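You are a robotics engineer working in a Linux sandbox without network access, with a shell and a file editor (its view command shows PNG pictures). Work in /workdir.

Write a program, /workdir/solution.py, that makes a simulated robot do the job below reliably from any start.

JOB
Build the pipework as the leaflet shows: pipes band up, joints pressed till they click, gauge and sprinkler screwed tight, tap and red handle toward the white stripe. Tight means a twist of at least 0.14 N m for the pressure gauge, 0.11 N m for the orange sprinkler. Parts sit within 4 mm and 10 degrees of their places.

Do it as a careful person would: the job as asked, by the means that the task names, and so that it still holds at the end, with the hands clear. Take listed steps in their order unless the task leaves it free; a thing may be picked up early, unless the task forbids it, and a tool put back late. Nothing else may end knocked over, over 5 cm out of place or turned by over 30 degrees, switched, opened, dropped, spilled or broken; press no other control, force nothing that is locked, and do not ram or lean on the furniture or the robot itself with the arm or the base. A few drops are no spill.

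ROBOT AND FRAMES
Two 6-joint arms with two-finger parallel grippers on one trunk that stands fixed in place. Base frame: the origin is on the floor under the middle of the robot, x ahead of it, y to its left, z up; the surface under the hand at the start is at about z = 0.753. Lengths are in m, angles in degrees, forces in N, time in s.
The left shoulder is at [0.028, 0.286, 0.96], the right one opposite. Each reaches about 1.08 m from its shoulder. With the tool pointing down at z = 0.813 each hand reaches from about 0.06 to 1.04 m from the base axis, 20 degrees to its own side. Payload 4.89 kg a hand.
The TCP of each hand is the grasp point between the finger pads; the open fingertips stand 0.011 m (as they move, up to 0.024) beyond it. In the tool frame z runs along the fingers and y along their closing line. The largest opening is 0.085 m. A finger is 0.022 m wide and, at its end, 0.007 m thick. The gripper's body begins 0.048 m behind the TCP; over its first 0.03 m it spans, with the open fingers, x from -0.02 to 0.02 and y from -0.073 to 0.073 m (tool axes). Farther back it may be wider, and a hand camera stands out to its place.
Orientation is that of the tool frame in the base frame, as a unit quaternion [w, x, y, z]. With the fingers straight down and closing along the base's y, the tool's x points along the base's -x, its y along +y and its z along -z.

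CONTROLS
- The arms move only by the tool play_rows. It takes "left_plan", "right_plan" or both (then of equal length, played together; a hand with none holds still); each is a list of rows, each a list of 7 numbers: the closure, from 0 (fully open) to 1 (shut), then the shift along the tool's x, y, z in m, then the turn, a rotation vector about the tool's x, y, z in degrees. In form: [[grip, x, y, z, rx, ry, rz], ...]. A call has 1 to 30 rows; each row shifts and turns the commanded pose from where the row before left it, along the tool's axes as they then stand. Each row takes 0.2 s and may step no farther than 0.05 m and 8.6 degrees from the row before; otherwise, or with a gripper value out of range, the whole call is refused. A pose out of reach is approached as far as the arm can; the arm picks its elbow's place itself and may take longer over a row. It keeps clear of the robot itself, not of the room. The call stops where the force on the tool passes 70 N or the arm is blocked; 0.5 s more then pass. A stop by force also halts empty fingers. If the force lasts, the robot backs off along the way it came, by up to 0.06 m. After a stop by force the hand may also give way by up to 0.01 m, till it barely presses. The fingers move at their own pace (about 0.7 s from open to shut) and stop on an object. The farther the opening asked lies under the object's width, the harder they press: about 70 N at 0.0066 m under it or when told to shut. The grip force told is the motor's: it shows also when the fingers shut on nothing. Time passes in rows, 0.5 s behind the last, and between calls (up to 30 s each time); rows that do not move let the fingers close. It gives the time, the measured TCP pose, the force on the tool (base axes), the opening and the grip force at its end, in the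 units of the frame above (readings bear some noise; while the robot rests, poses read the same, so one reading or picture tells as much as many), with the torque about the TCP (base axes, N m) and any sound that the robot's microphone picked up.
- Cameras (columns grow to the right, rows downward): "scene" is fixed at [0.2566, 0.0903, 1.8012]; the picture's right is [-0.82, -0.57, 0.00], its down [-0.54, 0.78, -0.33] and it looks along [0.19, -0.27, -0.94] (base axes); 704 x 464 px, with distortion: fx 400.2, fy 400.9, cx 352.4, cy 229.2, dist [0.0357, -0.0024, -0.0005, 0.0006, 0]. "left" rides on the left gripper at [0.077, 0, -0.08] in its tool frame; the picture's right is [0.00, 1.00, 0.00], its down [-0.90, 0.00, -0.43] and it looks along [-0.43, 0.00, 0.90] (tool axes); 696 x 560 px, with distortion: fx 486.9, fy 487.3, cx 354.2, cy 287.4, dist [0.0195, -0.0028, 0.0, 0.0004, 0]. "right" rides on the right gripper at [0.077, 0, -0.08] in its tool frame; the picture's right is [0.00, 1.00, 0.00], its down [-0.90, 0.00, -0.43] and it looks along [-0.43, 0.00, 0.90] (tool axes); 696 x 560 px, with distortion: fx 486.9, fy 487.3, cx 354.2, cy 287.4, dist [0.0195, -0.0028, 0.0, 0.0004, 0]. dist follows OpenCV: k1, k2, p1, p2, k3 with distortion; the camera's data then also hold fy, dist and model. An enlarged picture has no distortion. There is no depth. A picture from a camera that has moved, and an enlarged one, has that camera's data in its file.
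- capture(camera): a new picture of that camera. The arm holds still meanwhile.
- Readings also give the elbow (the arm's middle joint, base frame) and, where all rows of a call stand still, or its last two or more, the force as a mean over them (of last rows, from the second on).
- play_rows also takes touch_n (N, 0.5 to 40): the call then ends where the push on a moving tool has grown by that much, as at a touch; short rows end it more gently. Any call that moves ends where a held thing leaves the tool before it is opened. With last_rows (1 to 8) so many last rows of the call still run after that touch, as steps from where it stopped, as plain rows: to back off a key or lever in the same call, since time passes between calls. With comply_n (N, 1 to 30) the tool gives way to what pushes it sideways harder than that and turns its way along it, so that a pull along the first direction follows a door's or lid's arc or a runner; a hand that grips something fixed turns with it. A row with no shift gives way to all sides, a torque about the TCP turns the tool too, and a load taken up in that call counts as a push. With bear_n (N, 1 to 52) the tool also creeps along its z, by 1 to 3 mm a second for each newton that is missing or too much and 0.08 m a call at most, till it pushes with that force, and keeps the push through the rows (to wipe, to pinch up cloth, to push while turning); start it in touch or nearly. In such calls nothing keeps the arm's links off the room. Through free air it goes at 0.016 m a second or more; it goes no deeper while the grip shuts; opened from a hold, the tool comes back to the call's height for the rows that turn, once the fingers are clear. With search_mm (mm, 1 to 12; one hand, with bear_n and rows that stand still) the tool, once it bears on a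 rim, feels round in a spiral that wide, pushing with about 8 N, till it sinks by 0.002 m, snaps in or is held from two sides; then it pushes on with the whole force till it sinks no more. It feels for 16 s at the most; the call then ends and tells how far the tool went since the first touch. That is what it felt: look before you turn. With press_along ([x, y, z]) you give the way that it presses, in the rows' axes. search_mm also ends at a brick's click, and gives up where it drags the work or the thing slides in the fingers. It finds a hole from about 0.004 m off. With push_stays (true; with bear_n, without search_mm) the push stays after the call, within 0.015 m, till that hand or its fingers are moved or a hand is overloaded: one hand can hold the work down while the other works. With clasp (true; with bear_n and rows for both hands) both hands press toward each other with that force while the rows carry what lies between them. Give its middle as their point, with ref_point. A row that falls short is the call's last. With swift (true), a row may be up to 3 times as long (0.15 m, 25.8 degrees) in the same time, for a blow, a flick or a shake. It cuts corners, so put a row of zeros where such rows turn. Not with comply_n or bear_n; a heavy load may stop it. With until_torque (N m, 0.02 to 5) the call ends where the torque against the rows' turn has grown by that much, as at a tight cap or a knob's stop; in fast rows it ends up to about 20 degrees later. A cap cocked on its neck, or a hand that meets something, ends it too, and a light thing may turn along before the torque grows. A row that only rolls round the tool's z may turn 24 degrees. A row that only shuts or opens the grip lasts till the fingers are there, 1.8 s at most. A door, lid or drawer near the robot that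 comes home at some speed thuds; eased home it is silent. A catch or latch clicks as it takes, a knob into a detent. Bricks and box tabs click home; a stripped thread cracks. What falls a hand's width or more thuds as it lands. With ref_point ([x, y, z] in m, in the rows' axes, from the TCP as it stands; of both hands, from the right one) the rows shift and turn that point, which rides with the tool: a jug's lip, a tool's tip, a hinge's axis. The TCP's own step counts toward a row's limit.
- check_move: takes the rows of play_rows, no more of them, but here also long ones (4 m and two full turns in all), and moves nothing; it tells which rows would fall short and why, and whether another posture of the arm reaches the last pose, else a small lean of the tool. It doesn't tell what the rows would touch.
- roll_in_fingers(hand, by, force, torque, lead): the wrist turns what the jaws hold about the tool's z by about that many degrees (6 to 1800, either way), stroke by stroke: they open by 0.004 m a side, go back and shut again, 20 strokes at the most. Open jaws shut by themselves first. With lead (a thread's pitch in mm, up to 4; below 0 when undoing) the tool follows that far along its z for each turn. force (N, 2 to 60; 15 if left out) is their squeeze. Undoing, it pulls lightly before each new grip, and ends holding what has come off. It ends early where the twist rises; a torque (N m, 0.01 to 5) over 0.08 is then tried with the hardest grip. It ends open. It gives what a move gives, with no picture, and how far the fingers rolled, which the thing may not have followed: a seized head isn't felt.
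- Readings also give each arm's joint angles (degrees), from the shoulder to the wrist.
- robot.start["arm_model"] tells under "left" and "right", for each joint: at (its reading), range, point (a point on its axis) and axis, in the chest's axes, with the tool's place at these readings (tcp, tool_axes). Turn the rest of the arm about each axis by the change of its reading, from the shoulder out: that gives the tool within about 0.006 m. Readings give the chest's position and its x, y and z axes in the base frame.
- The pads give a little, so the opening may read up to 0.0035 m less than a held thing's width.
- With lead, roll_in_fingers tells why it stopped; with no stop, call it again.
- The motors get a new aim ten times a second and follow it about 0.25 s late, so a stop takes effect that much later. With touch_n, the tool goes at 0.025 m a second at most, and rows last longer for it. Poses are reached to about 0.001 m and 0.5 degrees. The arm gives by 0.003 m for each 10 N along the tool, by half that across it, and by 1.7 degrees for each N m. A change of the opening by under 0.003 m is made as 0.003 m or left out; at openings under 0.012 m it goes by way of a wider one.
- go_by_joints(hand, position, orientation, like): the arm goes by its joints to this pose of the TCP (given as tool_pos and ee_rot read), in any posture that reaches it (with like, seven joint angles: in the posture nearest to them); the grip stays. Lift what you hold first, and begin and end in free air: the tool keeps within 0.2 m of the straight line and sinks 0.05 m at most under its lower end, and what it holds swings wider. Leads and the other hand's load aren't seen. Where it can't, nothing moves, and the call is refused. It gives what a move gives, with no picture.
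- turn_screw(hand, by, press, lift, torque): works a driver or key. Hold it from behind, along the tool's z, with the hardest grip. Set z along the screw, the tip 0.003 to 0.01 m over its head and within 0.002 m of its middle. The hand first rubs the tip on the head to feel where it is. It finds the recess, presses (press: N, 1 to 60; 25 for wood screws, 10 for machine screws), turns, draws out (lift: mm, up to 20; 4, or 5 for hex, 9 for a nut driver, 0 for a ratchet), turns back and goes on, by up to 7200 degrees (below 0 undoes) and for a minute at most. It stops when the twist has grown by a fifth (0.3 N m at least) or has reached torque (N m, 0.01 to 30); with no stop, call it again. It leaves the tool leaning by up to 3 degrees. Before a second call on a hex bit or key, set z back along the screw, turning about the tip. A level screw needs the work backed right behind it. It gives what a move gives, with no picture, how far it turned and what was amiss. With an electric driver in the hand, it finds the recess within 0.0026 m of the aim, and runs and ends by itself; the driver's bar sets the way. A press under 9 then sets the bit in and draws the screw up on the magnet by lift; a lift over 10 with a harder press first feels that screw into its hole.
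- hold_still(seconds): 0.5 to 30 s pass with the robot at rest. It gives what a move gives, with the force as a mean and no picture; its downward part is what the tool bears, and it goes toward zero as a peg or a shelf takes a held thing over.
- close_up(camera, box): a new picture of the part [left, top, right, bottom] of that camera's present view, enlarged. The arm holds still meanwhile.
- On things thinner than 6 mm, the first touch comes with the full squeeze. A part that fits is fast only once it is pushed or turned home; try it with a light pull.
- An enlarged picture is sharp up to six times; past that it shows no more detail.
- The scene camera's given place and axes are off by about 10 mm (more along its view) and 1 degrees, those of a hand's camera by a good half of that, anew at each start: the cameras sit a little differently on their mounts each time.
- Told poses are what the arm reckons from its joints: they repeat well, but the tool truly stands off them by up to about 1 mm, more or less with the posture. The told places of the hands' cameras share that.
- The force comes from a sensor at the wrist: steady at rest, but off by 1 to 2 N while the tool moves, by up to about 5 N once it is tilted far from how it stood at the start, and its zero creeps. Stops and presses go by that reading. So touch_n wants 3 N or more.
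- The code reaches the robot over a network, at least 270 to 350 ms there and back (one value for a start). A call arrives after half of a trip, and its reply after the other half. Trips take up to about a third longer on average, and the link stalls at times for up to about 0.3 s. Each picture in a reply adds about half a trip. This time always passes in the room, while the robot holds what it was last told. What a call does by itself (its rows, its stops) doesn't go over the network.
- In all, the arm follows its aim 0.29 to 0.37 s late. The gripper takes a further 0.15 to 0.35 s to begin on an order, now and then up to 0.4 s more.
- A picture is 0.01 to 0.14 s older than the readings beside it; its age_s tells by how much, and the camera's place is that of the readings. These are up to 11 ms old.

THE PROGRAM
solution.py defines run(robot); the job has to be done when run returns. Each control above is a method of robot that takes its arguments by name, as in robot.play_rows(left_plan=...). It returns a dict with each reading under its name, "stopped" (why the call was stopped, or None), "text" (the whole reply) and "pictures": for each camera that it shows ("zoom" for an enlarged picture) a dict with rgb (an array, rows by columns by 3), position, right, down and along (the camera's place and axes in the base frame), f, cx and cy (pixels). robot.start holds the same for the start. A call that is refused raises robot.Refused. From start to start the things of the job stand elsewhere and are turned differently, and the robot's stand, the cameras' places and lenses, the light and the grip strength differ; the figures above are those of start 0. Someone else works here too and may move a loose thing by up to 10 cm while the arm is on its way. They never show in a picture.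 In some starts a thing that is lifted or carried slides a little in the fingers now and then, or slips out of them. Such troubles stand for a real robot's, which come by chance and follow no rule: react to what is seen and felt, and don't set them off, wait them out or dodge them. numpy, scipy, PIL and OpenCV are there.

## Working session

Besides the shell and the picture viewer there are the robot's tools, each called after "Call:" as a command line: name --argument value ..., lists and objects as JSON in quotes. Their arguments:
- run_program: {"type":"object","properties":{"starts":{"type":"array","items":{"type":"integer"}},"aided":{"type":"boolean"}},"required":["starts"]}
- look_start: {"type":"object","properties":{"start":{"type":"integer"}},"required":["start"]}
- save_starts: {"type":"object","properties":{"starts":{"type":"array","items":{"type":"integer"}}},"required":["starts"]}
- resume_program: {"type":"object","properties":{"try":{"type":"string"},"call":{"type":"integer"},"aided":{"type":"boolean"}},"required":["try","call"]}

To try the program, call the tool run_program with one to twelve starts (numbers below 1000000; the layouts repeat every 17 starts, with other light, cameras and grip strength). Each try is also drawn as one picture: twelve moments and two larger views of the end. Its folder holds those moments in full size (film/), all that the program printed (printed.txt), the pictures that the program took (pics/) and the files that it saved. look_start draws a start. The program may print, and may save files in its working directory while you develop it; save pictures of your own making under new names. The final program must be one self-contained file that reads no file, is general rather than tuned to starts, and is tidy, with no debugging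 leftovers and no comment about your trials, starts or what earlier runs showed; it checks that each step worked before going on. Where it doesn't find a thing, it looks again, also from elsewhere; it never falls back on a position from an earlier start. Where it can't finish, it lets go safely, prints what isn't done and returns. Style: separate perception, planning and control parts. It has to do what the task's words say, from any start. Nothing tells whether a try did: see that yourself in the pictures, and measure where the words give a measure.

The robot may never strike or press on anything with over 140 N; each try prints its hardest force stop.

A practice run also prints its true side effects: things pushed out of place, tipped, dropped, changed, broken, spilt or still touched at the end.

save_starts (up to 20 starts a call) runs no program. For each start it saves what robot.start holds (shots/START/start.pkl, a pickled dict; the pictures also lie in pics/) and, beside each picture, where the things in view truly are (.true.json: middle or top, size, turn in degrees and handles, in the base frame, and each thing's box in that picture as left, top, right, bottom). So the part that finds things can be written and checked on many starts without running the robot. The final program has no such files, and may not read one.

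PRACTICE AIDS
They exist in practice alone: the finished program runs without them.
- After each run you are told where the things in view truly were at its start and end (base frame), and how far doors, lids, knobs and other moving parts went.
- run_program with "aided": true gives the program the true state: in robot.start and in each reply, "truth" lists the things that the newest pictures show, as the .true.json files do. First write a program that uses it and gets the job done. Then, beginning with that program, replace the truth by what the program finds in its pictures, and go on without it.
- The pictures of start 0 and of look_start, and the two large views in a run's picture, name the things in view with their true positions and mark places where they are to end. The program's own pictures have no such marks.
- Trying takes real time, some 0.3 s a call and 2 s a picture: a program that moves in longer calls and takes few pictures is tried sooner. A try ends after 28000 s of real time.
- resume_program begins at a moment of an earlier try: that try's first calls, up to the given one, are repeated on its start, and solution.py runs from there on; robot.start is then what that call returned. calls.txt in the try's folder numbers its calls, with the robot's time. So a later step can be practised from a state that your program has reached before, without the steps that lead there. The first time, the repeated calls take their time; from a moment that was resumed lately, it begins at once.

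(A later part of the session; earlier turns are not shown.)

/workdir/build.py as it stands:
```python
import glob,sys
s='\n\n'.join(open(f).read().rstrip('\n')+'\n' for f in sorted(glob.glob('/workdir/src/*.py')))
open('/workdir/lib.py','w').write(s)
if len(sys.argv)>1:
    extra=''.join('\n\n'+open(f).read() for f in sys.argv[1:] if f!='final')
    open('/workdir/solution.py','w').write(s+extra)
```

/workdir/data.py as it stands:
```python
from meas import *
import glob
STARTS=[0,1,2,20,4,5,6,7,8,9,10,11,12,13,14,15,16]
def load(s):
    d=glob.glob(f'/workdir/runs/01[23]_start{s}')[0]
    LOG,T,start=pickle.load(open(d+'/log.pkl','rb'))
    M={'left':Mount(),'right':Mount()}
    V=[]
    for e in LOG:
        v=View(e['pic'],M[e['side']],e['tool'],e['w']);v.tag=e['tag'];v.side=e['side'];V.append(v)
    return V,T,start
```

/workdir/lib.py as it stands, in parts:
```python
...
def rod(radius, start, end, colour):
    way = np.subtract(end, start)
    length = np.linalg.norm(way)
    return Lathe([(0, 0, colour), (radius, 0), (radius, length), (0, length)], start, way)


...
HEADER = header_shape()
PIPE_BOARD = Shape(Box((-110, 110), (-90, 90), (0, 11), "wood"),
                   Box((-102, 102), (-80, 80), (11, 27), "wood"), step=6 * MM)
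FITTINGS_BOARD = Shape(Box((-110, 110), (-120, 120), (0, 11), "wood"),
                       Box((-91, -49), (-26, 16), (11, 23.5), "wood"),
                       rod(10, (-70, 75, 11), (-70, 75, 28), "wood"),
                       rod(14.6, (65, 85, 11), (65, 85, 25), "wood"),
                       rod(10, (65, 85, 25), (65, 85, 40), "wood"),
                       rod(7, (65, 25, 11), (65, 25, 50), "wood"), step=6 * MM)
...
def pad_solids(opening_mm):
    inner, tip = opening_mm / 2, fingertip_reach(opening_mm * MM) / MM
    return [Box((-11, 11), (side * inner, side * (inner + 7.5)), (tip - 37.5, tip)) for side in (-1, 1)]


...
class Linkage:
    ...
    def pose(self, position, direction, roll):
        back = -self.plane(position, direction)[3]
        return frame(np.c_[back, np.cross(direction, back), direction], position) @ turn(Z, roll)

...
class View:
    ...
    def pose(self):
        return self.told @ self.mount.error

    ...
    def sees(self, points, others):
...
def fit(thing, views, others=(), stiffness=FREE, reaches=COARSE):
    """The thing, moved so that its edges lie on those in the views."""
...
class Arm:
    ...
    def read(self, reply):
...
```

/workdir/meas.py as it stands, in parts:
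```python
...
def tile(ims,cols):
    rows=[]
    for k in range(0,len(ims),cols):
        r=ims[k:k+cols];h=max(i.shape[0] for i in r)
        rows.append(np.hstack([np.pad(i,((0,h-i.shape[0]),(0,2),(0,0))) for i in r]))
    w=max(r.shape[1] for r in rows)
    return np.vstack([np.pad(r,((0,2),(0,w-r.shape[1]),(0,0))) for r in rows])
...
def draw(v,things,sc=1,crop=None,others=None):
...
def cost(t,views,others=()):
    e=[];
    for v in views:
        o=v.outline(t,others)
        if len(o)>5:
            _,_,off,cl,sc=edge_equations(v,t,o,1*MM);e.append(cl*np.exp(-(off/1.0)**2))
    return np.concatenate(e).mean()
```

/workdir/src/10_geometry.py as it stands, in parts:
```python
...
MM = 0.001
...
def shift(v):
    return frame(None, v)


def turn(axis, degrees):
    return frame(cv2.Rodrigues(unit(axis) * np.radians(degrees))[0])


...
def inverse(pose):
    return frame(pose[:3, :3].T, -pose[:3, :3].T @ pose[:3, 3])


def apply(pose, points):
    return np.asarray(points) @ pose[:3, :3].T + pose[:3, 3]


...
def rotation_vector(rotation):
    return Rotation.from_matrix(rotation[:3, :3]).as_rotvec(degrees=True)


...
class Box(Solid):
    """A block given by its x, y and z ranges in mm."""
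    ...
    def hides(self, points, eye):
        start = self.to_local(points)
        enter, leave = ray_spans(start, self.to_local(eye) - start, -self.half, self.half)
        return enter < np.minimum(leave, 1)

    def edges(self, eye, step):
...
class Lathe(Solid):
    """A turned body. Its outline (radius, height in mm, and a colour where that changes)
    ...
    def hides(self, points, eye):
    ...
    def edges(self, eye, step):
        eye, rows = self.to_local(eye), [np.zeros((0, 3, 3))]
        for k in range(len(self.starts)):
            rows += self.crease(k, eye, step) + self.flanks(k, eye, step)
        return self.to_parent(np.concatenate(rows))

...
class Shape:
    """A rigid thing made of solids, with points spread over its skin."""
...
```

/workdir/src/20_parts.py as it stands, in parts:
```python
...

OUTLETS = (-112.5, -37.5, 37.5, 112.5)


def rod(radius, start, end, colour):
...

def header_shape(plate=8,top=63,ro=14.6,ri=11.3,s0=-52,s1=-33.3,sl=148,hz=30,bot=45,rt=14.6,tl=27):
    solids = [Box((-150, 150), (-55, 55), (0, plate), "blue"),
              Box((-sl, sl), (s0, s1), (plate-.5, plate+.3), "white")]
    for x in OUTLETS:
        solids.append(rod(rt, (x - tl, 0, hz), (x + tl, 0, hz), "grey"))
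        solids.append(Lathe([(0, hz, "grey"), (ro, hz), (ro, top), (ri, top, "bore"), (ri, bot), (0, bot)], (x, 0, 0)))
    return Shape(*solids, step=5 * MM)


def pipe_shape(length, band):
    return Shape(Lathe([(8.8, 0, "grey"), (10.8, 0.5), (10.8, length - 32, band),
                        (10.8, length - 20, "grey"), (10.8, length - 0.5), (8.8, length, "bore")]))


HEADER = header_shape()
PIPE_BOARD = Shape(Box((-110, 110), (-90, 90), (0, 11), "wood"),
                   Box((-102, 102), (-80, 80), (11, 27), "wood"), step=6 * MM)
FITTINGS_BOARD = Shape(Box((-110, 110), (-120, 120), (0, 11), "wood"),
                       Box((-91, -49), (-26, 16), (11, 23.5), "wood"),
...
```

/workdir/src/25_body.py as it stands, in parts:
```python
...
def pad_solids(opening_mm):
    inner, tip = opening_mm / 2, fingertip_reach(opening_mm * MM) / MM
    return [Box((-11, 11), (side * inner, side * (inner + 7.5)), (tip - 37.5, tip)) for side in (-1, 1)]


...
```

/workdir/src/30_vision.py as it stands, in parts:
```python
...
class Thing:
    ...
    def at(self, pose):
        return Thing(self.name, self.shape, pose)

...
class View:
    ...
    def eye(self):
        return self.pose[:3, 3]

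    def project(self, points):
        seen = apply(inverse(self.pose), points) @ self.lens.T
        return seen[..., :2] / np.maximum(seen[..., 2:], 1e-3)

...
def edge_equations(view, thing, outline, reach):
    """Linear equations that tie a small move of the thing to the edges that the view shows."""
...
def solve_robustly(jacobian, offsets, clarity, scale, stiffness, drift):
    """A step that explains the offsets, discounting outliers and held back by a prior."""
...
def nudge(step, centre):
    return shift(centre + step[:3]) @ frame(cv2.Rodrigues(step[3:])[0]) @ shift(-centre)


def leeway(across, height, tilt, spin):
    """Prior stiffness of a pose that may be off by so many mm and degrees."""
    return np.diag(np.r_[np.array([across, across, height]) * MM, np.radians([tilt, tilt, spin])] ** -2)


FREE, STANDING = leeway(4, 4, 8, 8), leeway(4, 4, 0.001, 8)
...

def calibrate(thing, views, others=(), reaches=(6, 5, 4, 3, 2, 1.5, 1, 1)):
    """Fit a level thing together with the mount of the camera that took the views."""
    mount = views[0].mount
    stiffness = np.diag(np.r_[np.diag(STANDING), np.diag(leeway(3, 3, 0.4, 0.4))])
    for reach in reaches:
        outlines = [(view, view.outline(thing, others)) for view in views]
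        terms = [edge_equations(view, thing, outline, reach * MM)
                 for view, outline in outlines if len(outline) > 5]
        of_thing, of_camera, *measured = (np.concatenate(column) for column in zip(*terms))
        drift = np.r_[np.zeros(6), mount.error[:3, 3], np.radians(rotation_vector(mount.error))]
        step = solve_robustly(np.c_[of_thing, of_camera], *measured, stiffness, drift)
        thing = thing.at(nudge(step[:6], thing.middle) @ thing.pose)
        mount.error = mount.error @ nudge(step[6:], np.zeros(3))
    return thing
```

View /workdir/v/a.png

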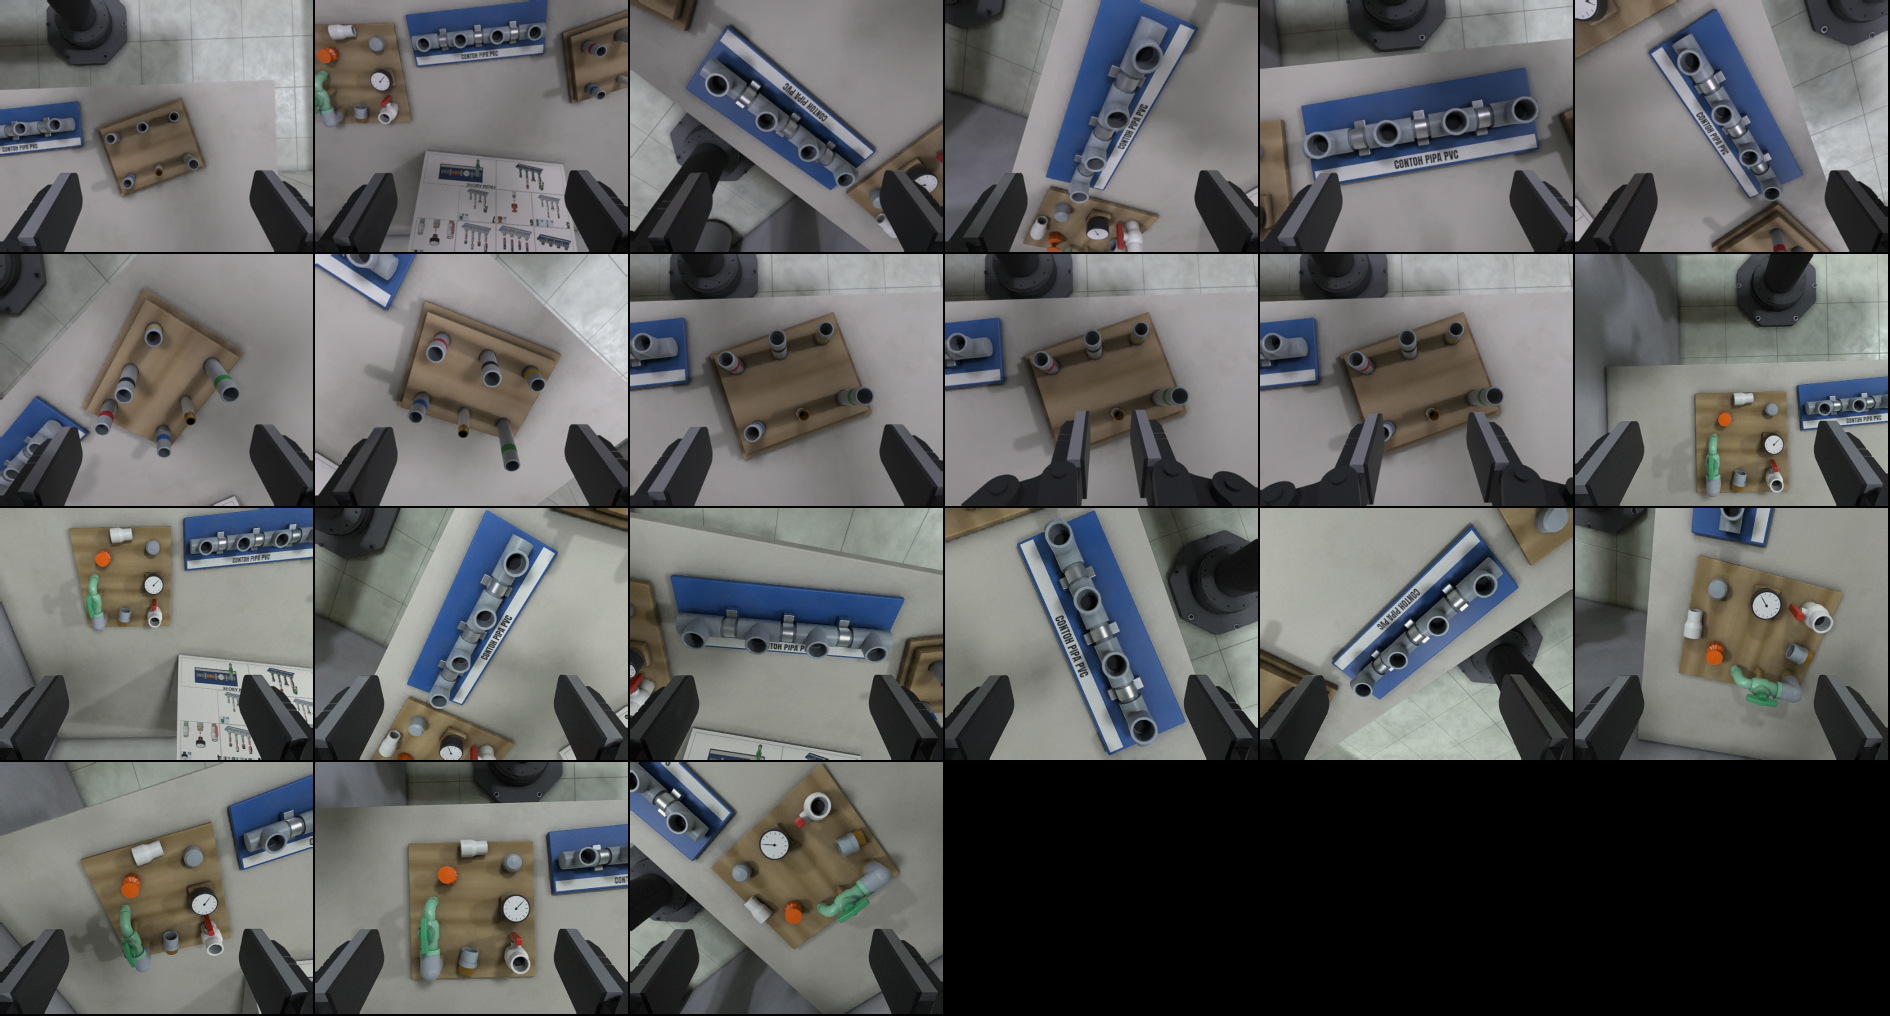

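```bash
cd /workdir && python3 -c "
from data import *
ims=[]
for s in STARTS:
    V,T,st=load(s)
    v=[v for v in V if v.side=='right' and v.tag=='survey'][0]
    im=cv2.resize(v.rgb[...,::-1],None,fx=.46,fy=.46,interpolation=cv2.INTER_AREA);cv2.putText(im,str(s),(5,20),0,.7,(0,255,255),2);ims.append(im)
cv2.imwrite('v/a.png',tile(ims,6))
"
```

```text
(no output)
```

View /workdir/v/a.png

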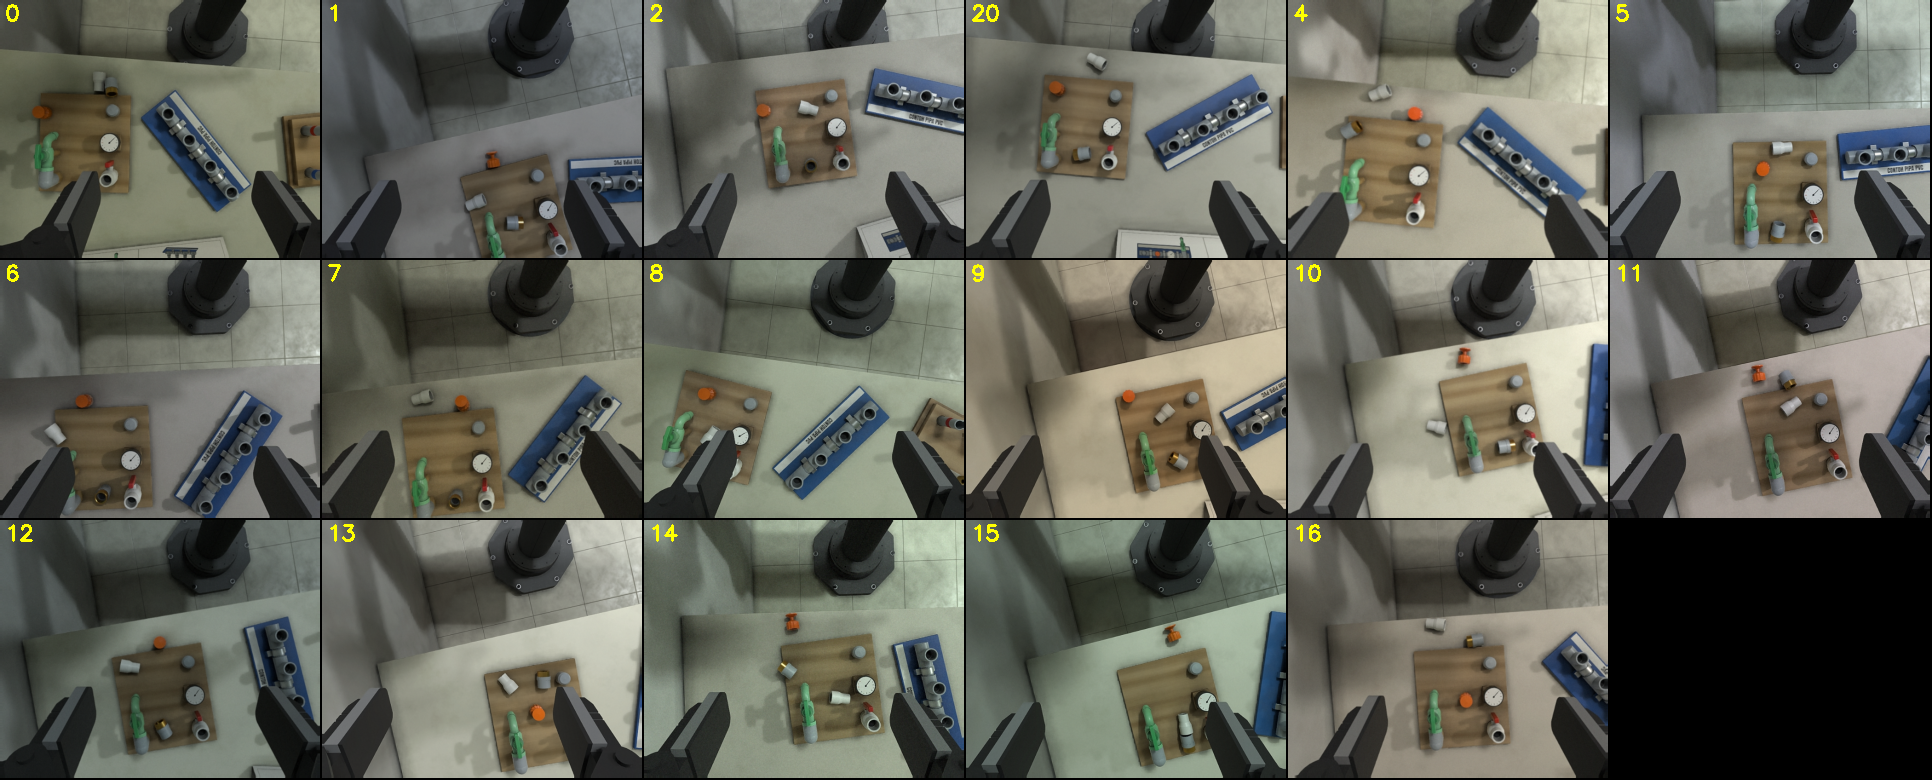

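```bash
cd /workdir && python3 - <<'EOF'
import re
s=open('src/30_vision.py').read()
i=s.index('def calibrate(')
s=s[:i]+'''def calibrate(things, views, others=(), reaches=(7, 6, 5, 4, 3, 2, 1.5, 1, 1)):
    """Fit level things together with the mount of the camera that took the views."""
    mount, count = views[0].mount, len(things)
    stiffness = np.diag(np.r_[np.tile(np.diag(STANDING) / 10, count), np.diag(leeway(4, 4, 0.5, 0.5))])
    for round_, reach in enumerate(reaches):
        if round_ % 3 == 0:
            outlines = [(k, view, view.outline(thing, [*others, *things[:k], *things[k + 1:]]))
                        for k, thing in enumerate(things) for view in views]
        terms = []
        for k, view, outline in outlines:
            if len(outline) > 5:
                of_thing, of_camera, *measured = edge_equations(view, things[k], outline, reach * MM)
                terms.append((np.c_[np.kron(np.eye(count)[k], of_thing), of_camera], *measured))
        drift = np.r_[np.zeros(6 * count), mount.error[:3, 3], np.radians(rotation_vector(mount.error))]
        step = solve_robustly(*(np.concatenate(column) for column in zip(*terms)), stiffness, drift)
        things = [thing.at(nudge(own, thing.middle) @ thing.pose) for thing, own in zip(things, step.reshape(-1, 6))]
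        mount.error = mount.error @ nudge(step[-6:], np.zeros(3))
    return things
'''
open('src/30_vision.py','w').write(s)
EOF
python3 build.py; cat >> data.py <<'EOF'
def tpose(t,z=None): return shift([*t['centre'][:2],t['foot_top_z'][0] if z is None else z])@turn(Z,t['yaw'])
def fixtures(T): return [Thing(n,s,tpose(T[n])) for n,s in (('pipe header',HEADER),('pipe board',PIPE_BOARD),('fittings board',FITTINGS_BOARD))]
def p6(E): return np.round(np.r_[E[:3,3]/MM,rotation_vector(E)],2)
np.set_printoptions(suppress=True,linewidth=200,precision=3)
EOF
python3 -c "
from data import *
import time
V,T,st=load(13)
H,PB,FB=fixtures(T)
vs=[v for v in V if v.side=='left' and v.tag!='pads'];t=time.time()
a=calibrate([H,PB],vs);print(time.time()-t,p6(vs[0].mount.error),p6(inverse(H.pose)@a[0].pose),p6(inverse(PB.pose)@a[1].pose))
vr=[v for v in V if v.side=='right']
b=calibrate([H,FB],vr);print(p6(vr[0].mount.error),p6(inverse(H.pose)@b[0].pose),p6(inverse(FB.pose)@b[1].pose))
cv2.imwrite('v/a.png',draw(vs[3],a,2.5)[250:1050])
"
```

```text
0.35378241539001465 [-3.36 -0.42  8.82  0.92  0.39  0.29] [-0.12 -0.07  0.05 -0.01 -0.01 -0.04] [-0.36 -0.41 -0.92  0.    0.    0.36]
[11.69  4.49 -0.62 -0.31 -1.    0.61] [ 0.83  0.47  0.22 -0.   -0.01 -0.17] [ 0.55  0.14 -0.54 -0.   -0.   -0.45]
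```

View /workdir/v/a.png

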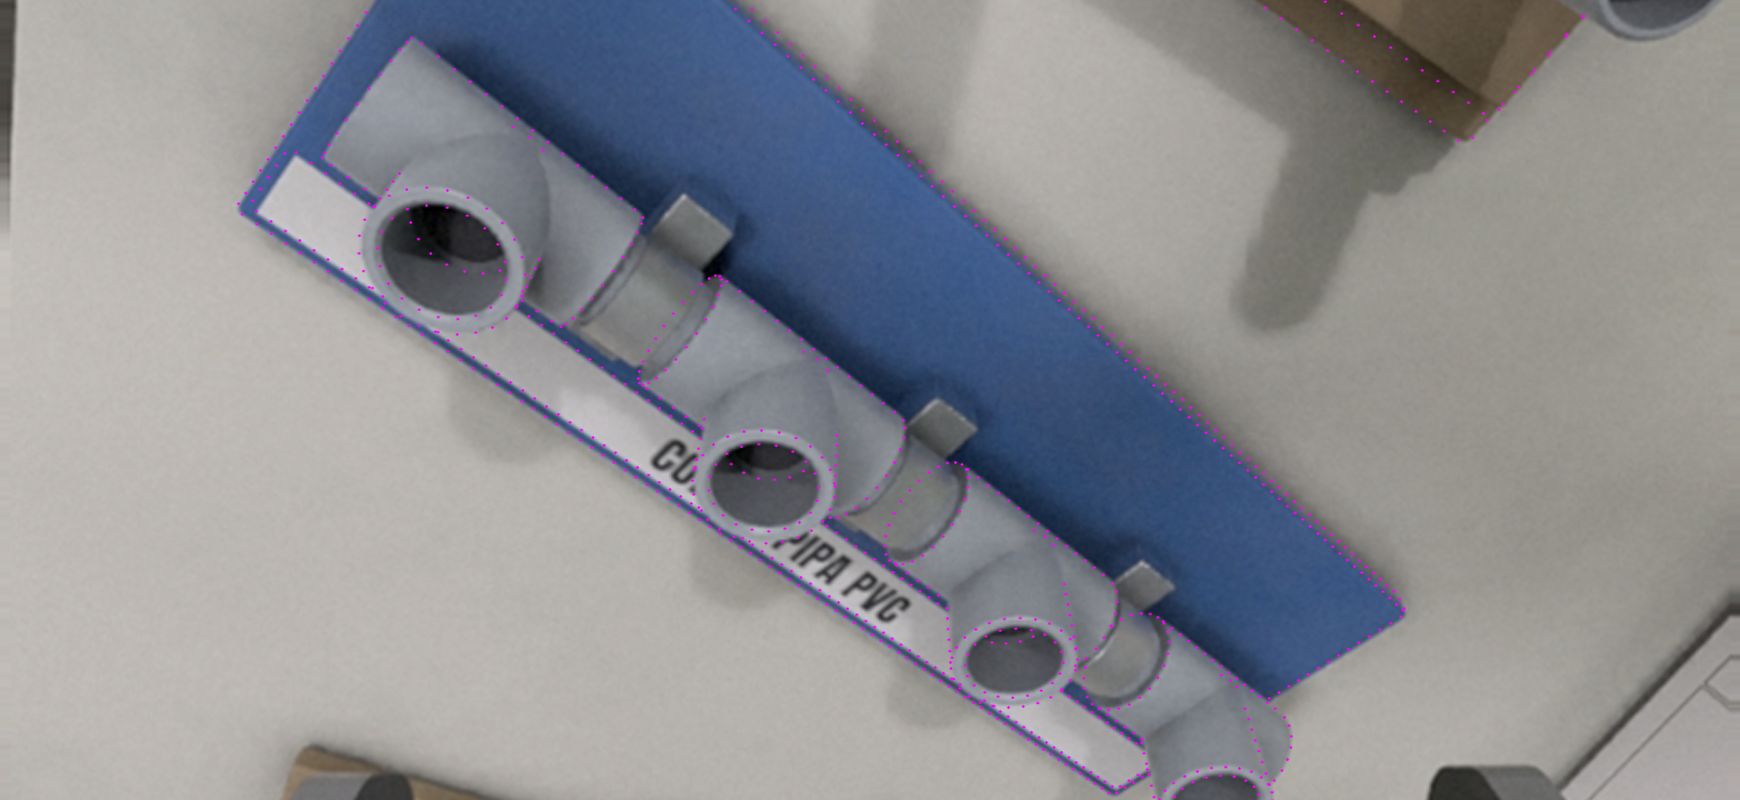

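```bash
cd /workdir && cat > refine.py <<'EOF'
from data import *
import scipy.linalg as sl
def eqs(view,thing,others,variants,reach):
    eye=apply(inverse(thing.pose),view.eye);step=.7*thing.shape.step
    allr=lambda sh: np.concatenate([s.edges(eye,step) for s in sh.solids])
    rows=allr(thing.shape);P=rows[:,0]+.5*MM*rows[:,2]
    ok=~thing.shape.hides(P,eye);ok[ok]=view.sees(apply(thing.pose,P[ok]),others)
    if ok.sum()<6: return None
    a,b,off,cl,sc=edge_equations(view,thing,rows[ok,:2],reach*MM)
    J=[]
    for sh in variants:
        if sh is None: J.append(np.zeros(ok.sum()));continue
        r=allr(sh)
        if r.shape!=rows.shape: return None
        d=(r[ok,0]-rows[ok,0])@thing.pose[:3,:3].T/0.001
        if np.abs(d).max()>0.02: return None
        J.append((a[:,:3]*d).sum(1))
    return a,b,np.array(J).T,off,cl,sc
def refine(fns,params,sets,rounds=(3,2,1.5,1,1,.7,.7),mounts=True,verbose=True):
    """fns: name->fn(**params[name]); sets: list of dict(things,views,others,stiff)"""
    keys=[(n,k) for n in params for k in params[n]]
    for reach in rounds:
        base={n:fns[n](**params[n]) for n in params}
        var={(n,k):fns[n](**{**params[n],k:params[n][k]+0.001}) for n,k in keys}
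        S=np.eye(len(keys))*5.;g=np.zeros(len(keys));back=[];q=[]
        for st in sets:
            th=st['things']=[Thing(t.name,base.get(t.name,t.shape),t.pose) for t in st['things']];c=len(th);terms=[]
            for k,t in enumerate(th):
                for v in st['views']:
                    e=eqs(v,t,th[:k]+th[k+1:]+st.get('others',[]),[var[key] if key[0]==t.name else None for key in keys],reach)
                    if e: terms.append((np.c_[np.kron(np.eye(c)[k],e[0]),e[1]],*e[2:]))
            A,B,off,cl,sc=(np.concatenate(x) for x in zip(*terms))
            w=cl/(1+(off/sc)**2);q.append((cl*np.exp(-off**2)).mean())
            K=sl.block_diag(*[st.get('stiff',STANDING)/10]*c,leeway(4,4,.5,.5)*(1 if mounts else 1e12))
            Ai=np.linalg.inv((A.T*w)@A+K);AB=(A.T*w)@B;Ao=(A.T*w)@off
            S+=(B.T*w)@B-AB.T@Ai@AB;g+=(B.T*w)@off-AB.T@Ai@Ao;back.append((Ai,AB,Ao))
        d=np.linalg.solve(S,g)
        for (n,k),x in zip(keys,d): params[n][k]=round(params[n][k]+x,3)+.00013
        for st,(Ai,AB,Ao) in zip(sets,back):
            step=Ai@(Ao-AB@d)
            st['things']=[t.at(nudge(o,t.middle)@t.pose) for t,o in zip(st['things'],step.reshape(-1,6))]
            if mounts: m=st['views'][0].mount;m.error=m.error@nudge(step[-6:],np.zeros(3))
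    sd=np.sqrt(np.diag(np.linalg.inv(S)))
    for n in params: print(n,' '.join(f'{k}={params[n][k]:.2f}({sd[keys.index((n,k))]:.2f})' for k in params[n]))
    print('quality',np.round(q,2))
    return params
EOF
cat > r1.py <<'EOF'
from refine import *
def header(plate,top,ro,ri,s0,s1,sl,hz,bot,rt,tl,L,W,pitch,rb):
    solids = [Box((-L, L), (-W, W), (0, plate), "blue"),Box((-sl, sl), (s0, s1), (plate-.5, plate+.3), "white")]
    for x in np.array([-1.5,-.5,.5,1.5])*pitch:
        solids.append(rod(rt, (x - tl, 0, hz), (x + tl, 0, hz), "grey"))
        solids.append(Lathe([(0, hz, "grey"), (ro, hz), (ro, top), (ri, top, "bore"), (rb, bot), (0, bot)], (x, 0, 0)))
    return Shape(*solids, step=5 * MM)
def pb(L,W,h,l,w,H): return Shape(Box((-L,L),(-W,W),(0,h),'wood'),Box((-l,l),(-w,w),(h,H),'wood'),step=6*MM)
def fb(L,W,h): return Shape(Box((-L,L),(-W,W),(0,h),'wood'),Box((-91, -49), (-26, 16), (11, 23.5), "wood"),step=6*MM)
P={'pipe header':dict(plate=8,top=63,ro=14.6,ri=11.3,s0=-52,s1=-33.3,sl=147,hz=30,bot=45,rt=14.6,tl=27,L=150,W=55,pitch=75,rb=11),
 'pipe board':dict(L=110,W=90,h=11,l=102,w=80,H=27),'fittings board':dict(L=110,W=120,h=11)}
sets=[];TT=[]
for s in STARTS:
    V,T,st=load(s);H,PB,FB=fixtures(T)
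    for v in V: v.rgb=None
    for side,b in (('left',PB),('right',FB)):
        vs=[v for v in V if v.side==side and v.tag!='pads']
        if s%2==(side=='left'): continue
        sets.append(dict(things=calibrate([H,b],vs),views=vs));TT.append((s,side,H,b))
refine({'pipe header':header,'pipe board':pb,'fittings board':fb},P,sets,rounds=(4,3,3,2,2,1.5,1,1,1,.7,.7))
for st,(s,side,H,b) in zip(sets,TT): print(s,side,p6(st['views'][0].mount.error),np.round((st['things'][0].pose-H.pose)[:3,3]/MM,1),np.round((st['things'][1].pose-b.pose)[:3,3]/MM,1))
EOF
time python3 r1.py
```

```text
pipe header plate=6.18(0.04) top=59.18(0.04) ro=14.56(0.01) ri=11.01(0.01) s0=-51.33(0.01) s1=-32.66(0.01) sl=146.35(0.03) hz=26.57(0.04) bot=40.83(0.14) rt=14.64(0.01) tl=26.99(0.01) L=149.59(0.01) W=54.67(0.01) pitch=74.98(0.01) rb=11.51(0.05)
pipe board L=109.84(0.02) W=89.95(0.02) h=11.16(0.08) l=99.89(0.02) w=79.86(0.02) H=27.75(0.08)
fittings board L=110.11(0.02) W=119.95(0.02) h=8.64(0.06)
quality [0.67 0.63 0.65 0.65 0.65 0.66 0.67 0.64 0.69 0.69 0.64 0.65 0.61 0.64 0.67 0.64 0.66]
0 left [ 2.94  1.76 -0.11  0.06  0.27  0.18] [0.3 0.1 3.3] [-0.3 -0.  -1.2]
1 right [ 4.06 -1.48  0.01 -0.16 -0.66  0.12] [-0.7 -0.5  3.5] [-0.3 -0.1  1.3]
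2 left [ 3.7   5.86 -2.37 -0.22  0.07  0.22] [0.1 0.5 3.1] [-0.1 -0.1 -1.6]
20 left [ -2.23   0.06 -16.63  -0.2    0.86   0.4 ] [0.2 1.1 2.8] [-0.9  0.6 -1.3]
4 left [-3.25  4.82 -5.48  0.11  0.25 -0.21] [0.8 0.5 3.4] [ 0.2 -0.  -1.1]
5 right [ 3.45  4.4   8.03 -0.06  0.19  0.15] [0.2 0.  3.2] [ 0.2 -0.9  1.3]
6 left [ 4.87  2.4  -2.62  0.97  0.29  0.39] [-0.8 -0.4  3.1] [-0.6 -0.  -1.1]
7 right [ 0.41  5.33 15.18 -0.22 -0.12 -0.06] [ 0.2 -0.3  3.2] [-0.6 -0.   1. ]
8 left [ 3.85 -5.26  7.07 -0.07 -0.02 -0.57] [-0.6  0.8  0.8] [-1.   0.4 -3.5]
9 right [ 5.38 -0.33 -5.76 -0.01  0.16 -0.14] [-0.  -0.5  2.7] [-0.1 -0.8  1.2]
10 left [ 5.66  0.52 -7.05  0.33 -0.1  -0.44] [ 0.4 -0.3  3.3] [ 0.4 -0.1 -1.2]
11 right [ 2.94  3.35  7.97 -0.25 -0.44  0.17] [ 0.3 -0.2  3.2] [ 0.1 -0.3  1.1]
12 left [-2.56  5.54 -8.39  0.2   0.08  0.65] [ 0.9 -0.7  3. ] [ 0.4 -0.8 -1.7]
13 right [10.07  4.15 -0.04 -0.37 -0.76  0.65] [ 1.  -0.1  3.7] [ 0.5 -0.4  1.5]
14 left [-2.11  4.07 -3.79  0.45 -0.62  0.23] [-1.  -1.2  3.4] [-0.4 -0.7 -0.7]
15 right [ 2.82 -2.73 -0.33 -0.07  0.17  0.05] [0.3 0.3 2.7] [ 0.9 -0.5  0.8]
16 left [ 1.08 -1.03 -4.83  0.25  0.12  0.16] [ 0.1 -0.4  3. ] [-0.3 -0.5 -1.5]
real	1m6.888s
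user	1m32.081s
sys	0m0.508s
```

```bash
cd /workdir && python3 - <<'EOF'
s=open('src/20_parts.py').read()
i=s.index('def header_shape');j=s.index('def pipe_shape')
s=s[:i]+'''def header_shape():
    solids = [Box((-149.6, 149.6), (-54.7, 54.7), (3.4, 9.6), "blue"),
              Box((-146.4, 146.4), (-51.3, -32.7), (9.1, 9.9), "white")]
    for x in OUTLETS:
        solids += [rod(14.6, (x - 27, 0, 30), (x + 27, 0, 30), "grey"),
                   Lathe([(0, 30, "grey"), (14.6, 30), (14.6, OUTLET_HEIGHT), (11, OUTLET_HEIGHT, "bore"),
                          (11, 44.6), (0, 44.6)], (x, 0, 0))]
    return Shape(*solids, step=5 * MM)


'''+s[j:]
s=s.replace("OUTLETS = (-112.5, -37.5, 37.5, 112.5)\n","OUTLETS = (-112.5, -37.5, 37.5, 112.5)\nOUTLET_HEIGHT = 62.6\n")
s=s.replace('Box((-110, 110), (-90, 90), (0, 11), "wood")','Box((-110, 110), (-90, 90), (0, 10.3), "wood")').replace('Box((-102, 102), (-80, 80), (11, 27), "wood")','Box((-100, 100), (-80, 80), (10.3, 26.6), "wood")').replace('Box((-110, 110), (-120, 120), (0, 11), "wood")','Box((-110, 110), (-120, 120), (0.5, 10.3), "wood")')
open('src/20_parts.py','w').write(s)
s=open('src/30_vision.py').read().replace('leeway(4, 4, 0.5, 0.5)','leeway(4, 8, 0.4, 0.4)');open('src/30_vision.py','w').write(s)
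EOF
python3 build.py; python3 -c "
from data import *
V,T,st=load(5)
H,PB,FB=fixtures(T)
vs=[v for v in V if v.side=='left' and v.tag!='pads']
a=calibrate([H,PB],vs);a=calibrate(a,vs,reaches=[1]*6);print(p6(vs[0].mount.error))
ims=[]
for v in [vs[0]]+[v for v in V if v.tag=='pads'][:1]:
    sc=2.5;im=cv2.resize((255*(v.rgb[...,::-1]/255.)**.55).astype(np.uint8),None,fx=sc,fy=sc,interpolation=cv2.INTER_CUBIC)
    sh=Shape(*pad_solids(v.opening_mm));o=sh.edges(apply(inverse(v.tool),v.eye),1.5*MM);print(v.opening_mm)
    for u in v.project(apply(v.tool,o[:,0])): cv2.circle(im,tuple(int(k) for k in np.round(((u+.5)*sc-.5)*4)),5,(255,0,255),-1,cv2.LINE_AA,2)
    ims.append(im[850:])
cv2.imwrite('v/a.png',np.hstack([ims[0][:,:520],ims[0][:,1300:],ims[1][:,550:1250]]))
"
```

```text
[-3.86  3.6   4.98  0.3   0.52  0.73]
85.2
22.4
```

View /workdir/v/a.png

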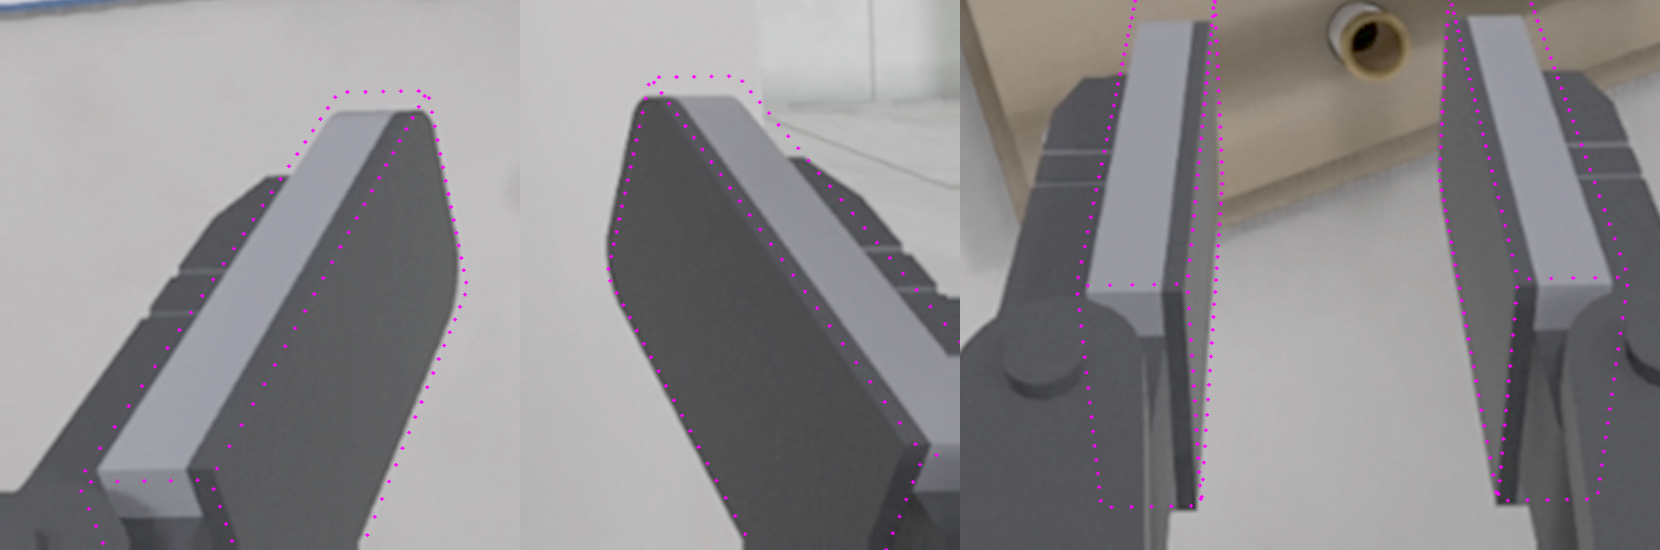

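```bash
cd /workdir && cat > r2.py <<'EOF'
from refine import *
def marks(y0,y1,z0,z1,x=11):
    return Shape(*[Box((-z0,-z1),(s*y0,s*y1),(x-.5,x),pose=turn(Y,90)) for s in (-1,1)],step=2*MM)
P={'m':dict(y0=44.2,y1=49.6,z0=-26,z1=8.5,x=11)}
sets=[]
for s in STARTS:
    V,T,st=load(s);H,PB,FB=fixtures(T)
    for side,b in (('left',PB),('right',FB)):
        vs=[v for v in V if v.side==side and v.tag!='pads']
        if sum(v.tag=='cal' for v in vs)<3: continue
        a=calibrate([H,b],vs);calibrate(a,vs,reaches=[1]*6)
        v=vs[0];t=Thing('m',marks(**P['m']),v.tool)
        f=fit(t,[v],stiffness=leeway(1,1,.001,.001),reaches=(1.5,1,1,.5,.5,.3,.3))
        sets.append(dict(things=[t],views=[v],stiff=leeway(.001,.001,.0001,.0001)))
        print(s,side,v.opening_mm,p6(v.mount.error),p6(inverse(t.pose)@f.pose)[:3],round(cost(f,[v]),2))
refine({'m':marks},P,sets,rounds=(1.5,1.5,1.5,1,1,1,1),mounts=False)
EOF
python3 - <<'EOF'
s=open('/workdir/src/25_body.py').read()
s=s.replace("[Box((-11, 11), (side * inner, side * (inner + 7.5))","[Box((-11, 11), (side * inner, side * (inner + 7.2))")
open('/workdir/src/25_body.py','w').write(s)
EOF
python3 build.py; time python3 r2.py
```

```text
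0 left 85.3 [ 2.84  1.64 -0.26  0.04  0.29  0.18] [-0.25  0.16 -0.54] 0.58
0 right 85.3 [-6.24  1.96 -9.56  0.14  0.11  0.15] [-0.1   0.57 -0.8 ] 0.72
1 left 85.3 [-0.66 -5.23 -2.66  0.34 -0.06  0.11] [ 0.29  0.24 -0.15] 0.61
1 right 85.3 [ 4.1  -1.48 -0.05 -0.17 -0.66  0.12] [-0.07  0.25 -0.63] 0.67
2 left 85.1 [ 3.63  5.85 -2.43 -0.22  0.09  0.23] [-0.86 -0.02 -0.  ] 0.83
2 right 85.1 [ -2.92   0.1  -11.29  -0.24   0.85   0.34] [ 0.21  0.29 -1.04] 0.71
20 left 85.3 [ -2.25   0.04 -16.72  -0.21   0.87   0.4 ] [ 0.    0.2  -0.65] 0.82
20 right 85.3 [ 0.46 -1.   -3.36  0.33  0.1  -0.32] [-0.19  0.08 -1.38] 0.73
4 left 85.3 [-3.37  4.78 -5.57  0.1   0.27 -0.21] [-0.32  0.02 -0.58] 0.73
4 right 85.3 [ 2.93 -1.28 19.48  0.44 -0.24 -0.37] [-0.18 -0.12 -0.9 ] 0.69
5 left 85.2 [-3.86  3.6   4.98  0.3   0.52  0.73] [-0.44 -0.39 -0.27] 0.73
5 right 85.2 [ 3.49  4.39  7.93 -0.06  0.18  0.15] [ 0.35  0.25 -0.84] 0.63
6 left 85.3 [ 4.84  2.44 -2.82  0.97  0.29  0.4 ] [-0.07 -0.25 -0.84] 0.62
6 right 85.3 [ 0.6  -1.14 10.41  0.2  -0.01  0.41] [-0.43 -0.13 -0.83] 0.6
7 left 85.3 [ 1.57  2.68 -4.15  0.36 -0.68  0.05] [ 0.62  0.82 -0.26] 0.75
7 right 85.3 [ 0.41  5.33 15.14 -0.22 -0.12 -0.06] [-0.02  0.4  -0.46] 0.65
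8 right 85.3 [-1.31  1.98 -5.31 -0.06 -0.61 -0.11] [ 0.59  0.44 -0.21] 0.65
9 left 85.1 [ 2.2   0.72  4.63  0.16 -0.29 -0.27] [-0.31 -0.35 -0.34] 0.37
9 right 85.1 [ 5.37 -0.44 -5.7  -0.03  0.16 -0.14] [-0.32  0.01  0.14] 0.61
10 left 85.2 [ 5.64  0.48 -7.16  0.32 -0.1  -0.44] [-0.09  0.11 -0.  ] 0.28
10 right 85.2 [-0.64 -2.53 -1.46  0.1   0.37  0.2 ] [-0.06 -0.   -0.54] 0.76
11 left 85.1 [  2.12   2.87 -13.44  -0.31   0.26  -0.16] [ 0.12  0.3  -0.03] 0.73
11 right 85.1 [ 2.98  3.32  7.97 -0.25 -0.45  0.17] [-0.14  0.22 -1.2 ] 0.25
12 left 85.2 [-2.58  5.48 -8.52  0.19  0.09  0.66] [-0.48 -0.72 -0.81] 0.84
12 right 85.2 [-6.1   5.16 -2.05 -0.   -0.03  0.07] [-0.13 -0.75 -0.67] 0.71
13 left 85.2 [-3.21 -0.61  8.84  0.88  0.38  0.32] [ 0.44 -0.1  -0.15] 0.64
14 left 85.2 [-2.13  4.   -3.85  0.43 -0.61  0.23] [ 0.12 -0.92 -0.23] 0.68
14 right 85.2 [ 0.68  2.29 -1.8   0.17 -0.47 -0.08] [-0.23  0.21 -0.  ] 0.61
15 left 85.1 [ 1.63  2.01  2.66  0.05  0.01 -0.66] [-0.26 -0.11 -0.81] 0.57
15 right 85.1 [ 2.65 -2.85 -0.41 -0.1   0.2   0.03] [-0.16  0.21 -0.  ] 0.23
16 left 85.2 [ 1.06 -1.07 -4.94  0.24  0.13  0.16] [-0.39  0.01 -0.74] 0.77
16 right 85.2 [-8.54  0.48  1.27  0.13 -0.14 -0.42] [ 0.31  0.18 -0.  ] 0.7
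m y0=44.64(0.45) y1=50.07(0.08) z0=-26.00(0.45) z1=8.84(0.45) x=9.96(0.11)
quality [0.7  0.01 0.48 0.55 0.14 0.37 0.48 0.73 0.75 0.51 0.25 0.09 0.2  0.51 0.33 0.25 0.44 0.02 0.55 0.26 0.63 0.45 0.16 0.02 0.01 0.04 0.   0.47 0.69 0.4  0.68 0.53]
real	0m22.519s
user	0m41.859s
sys	0m0.295s
```

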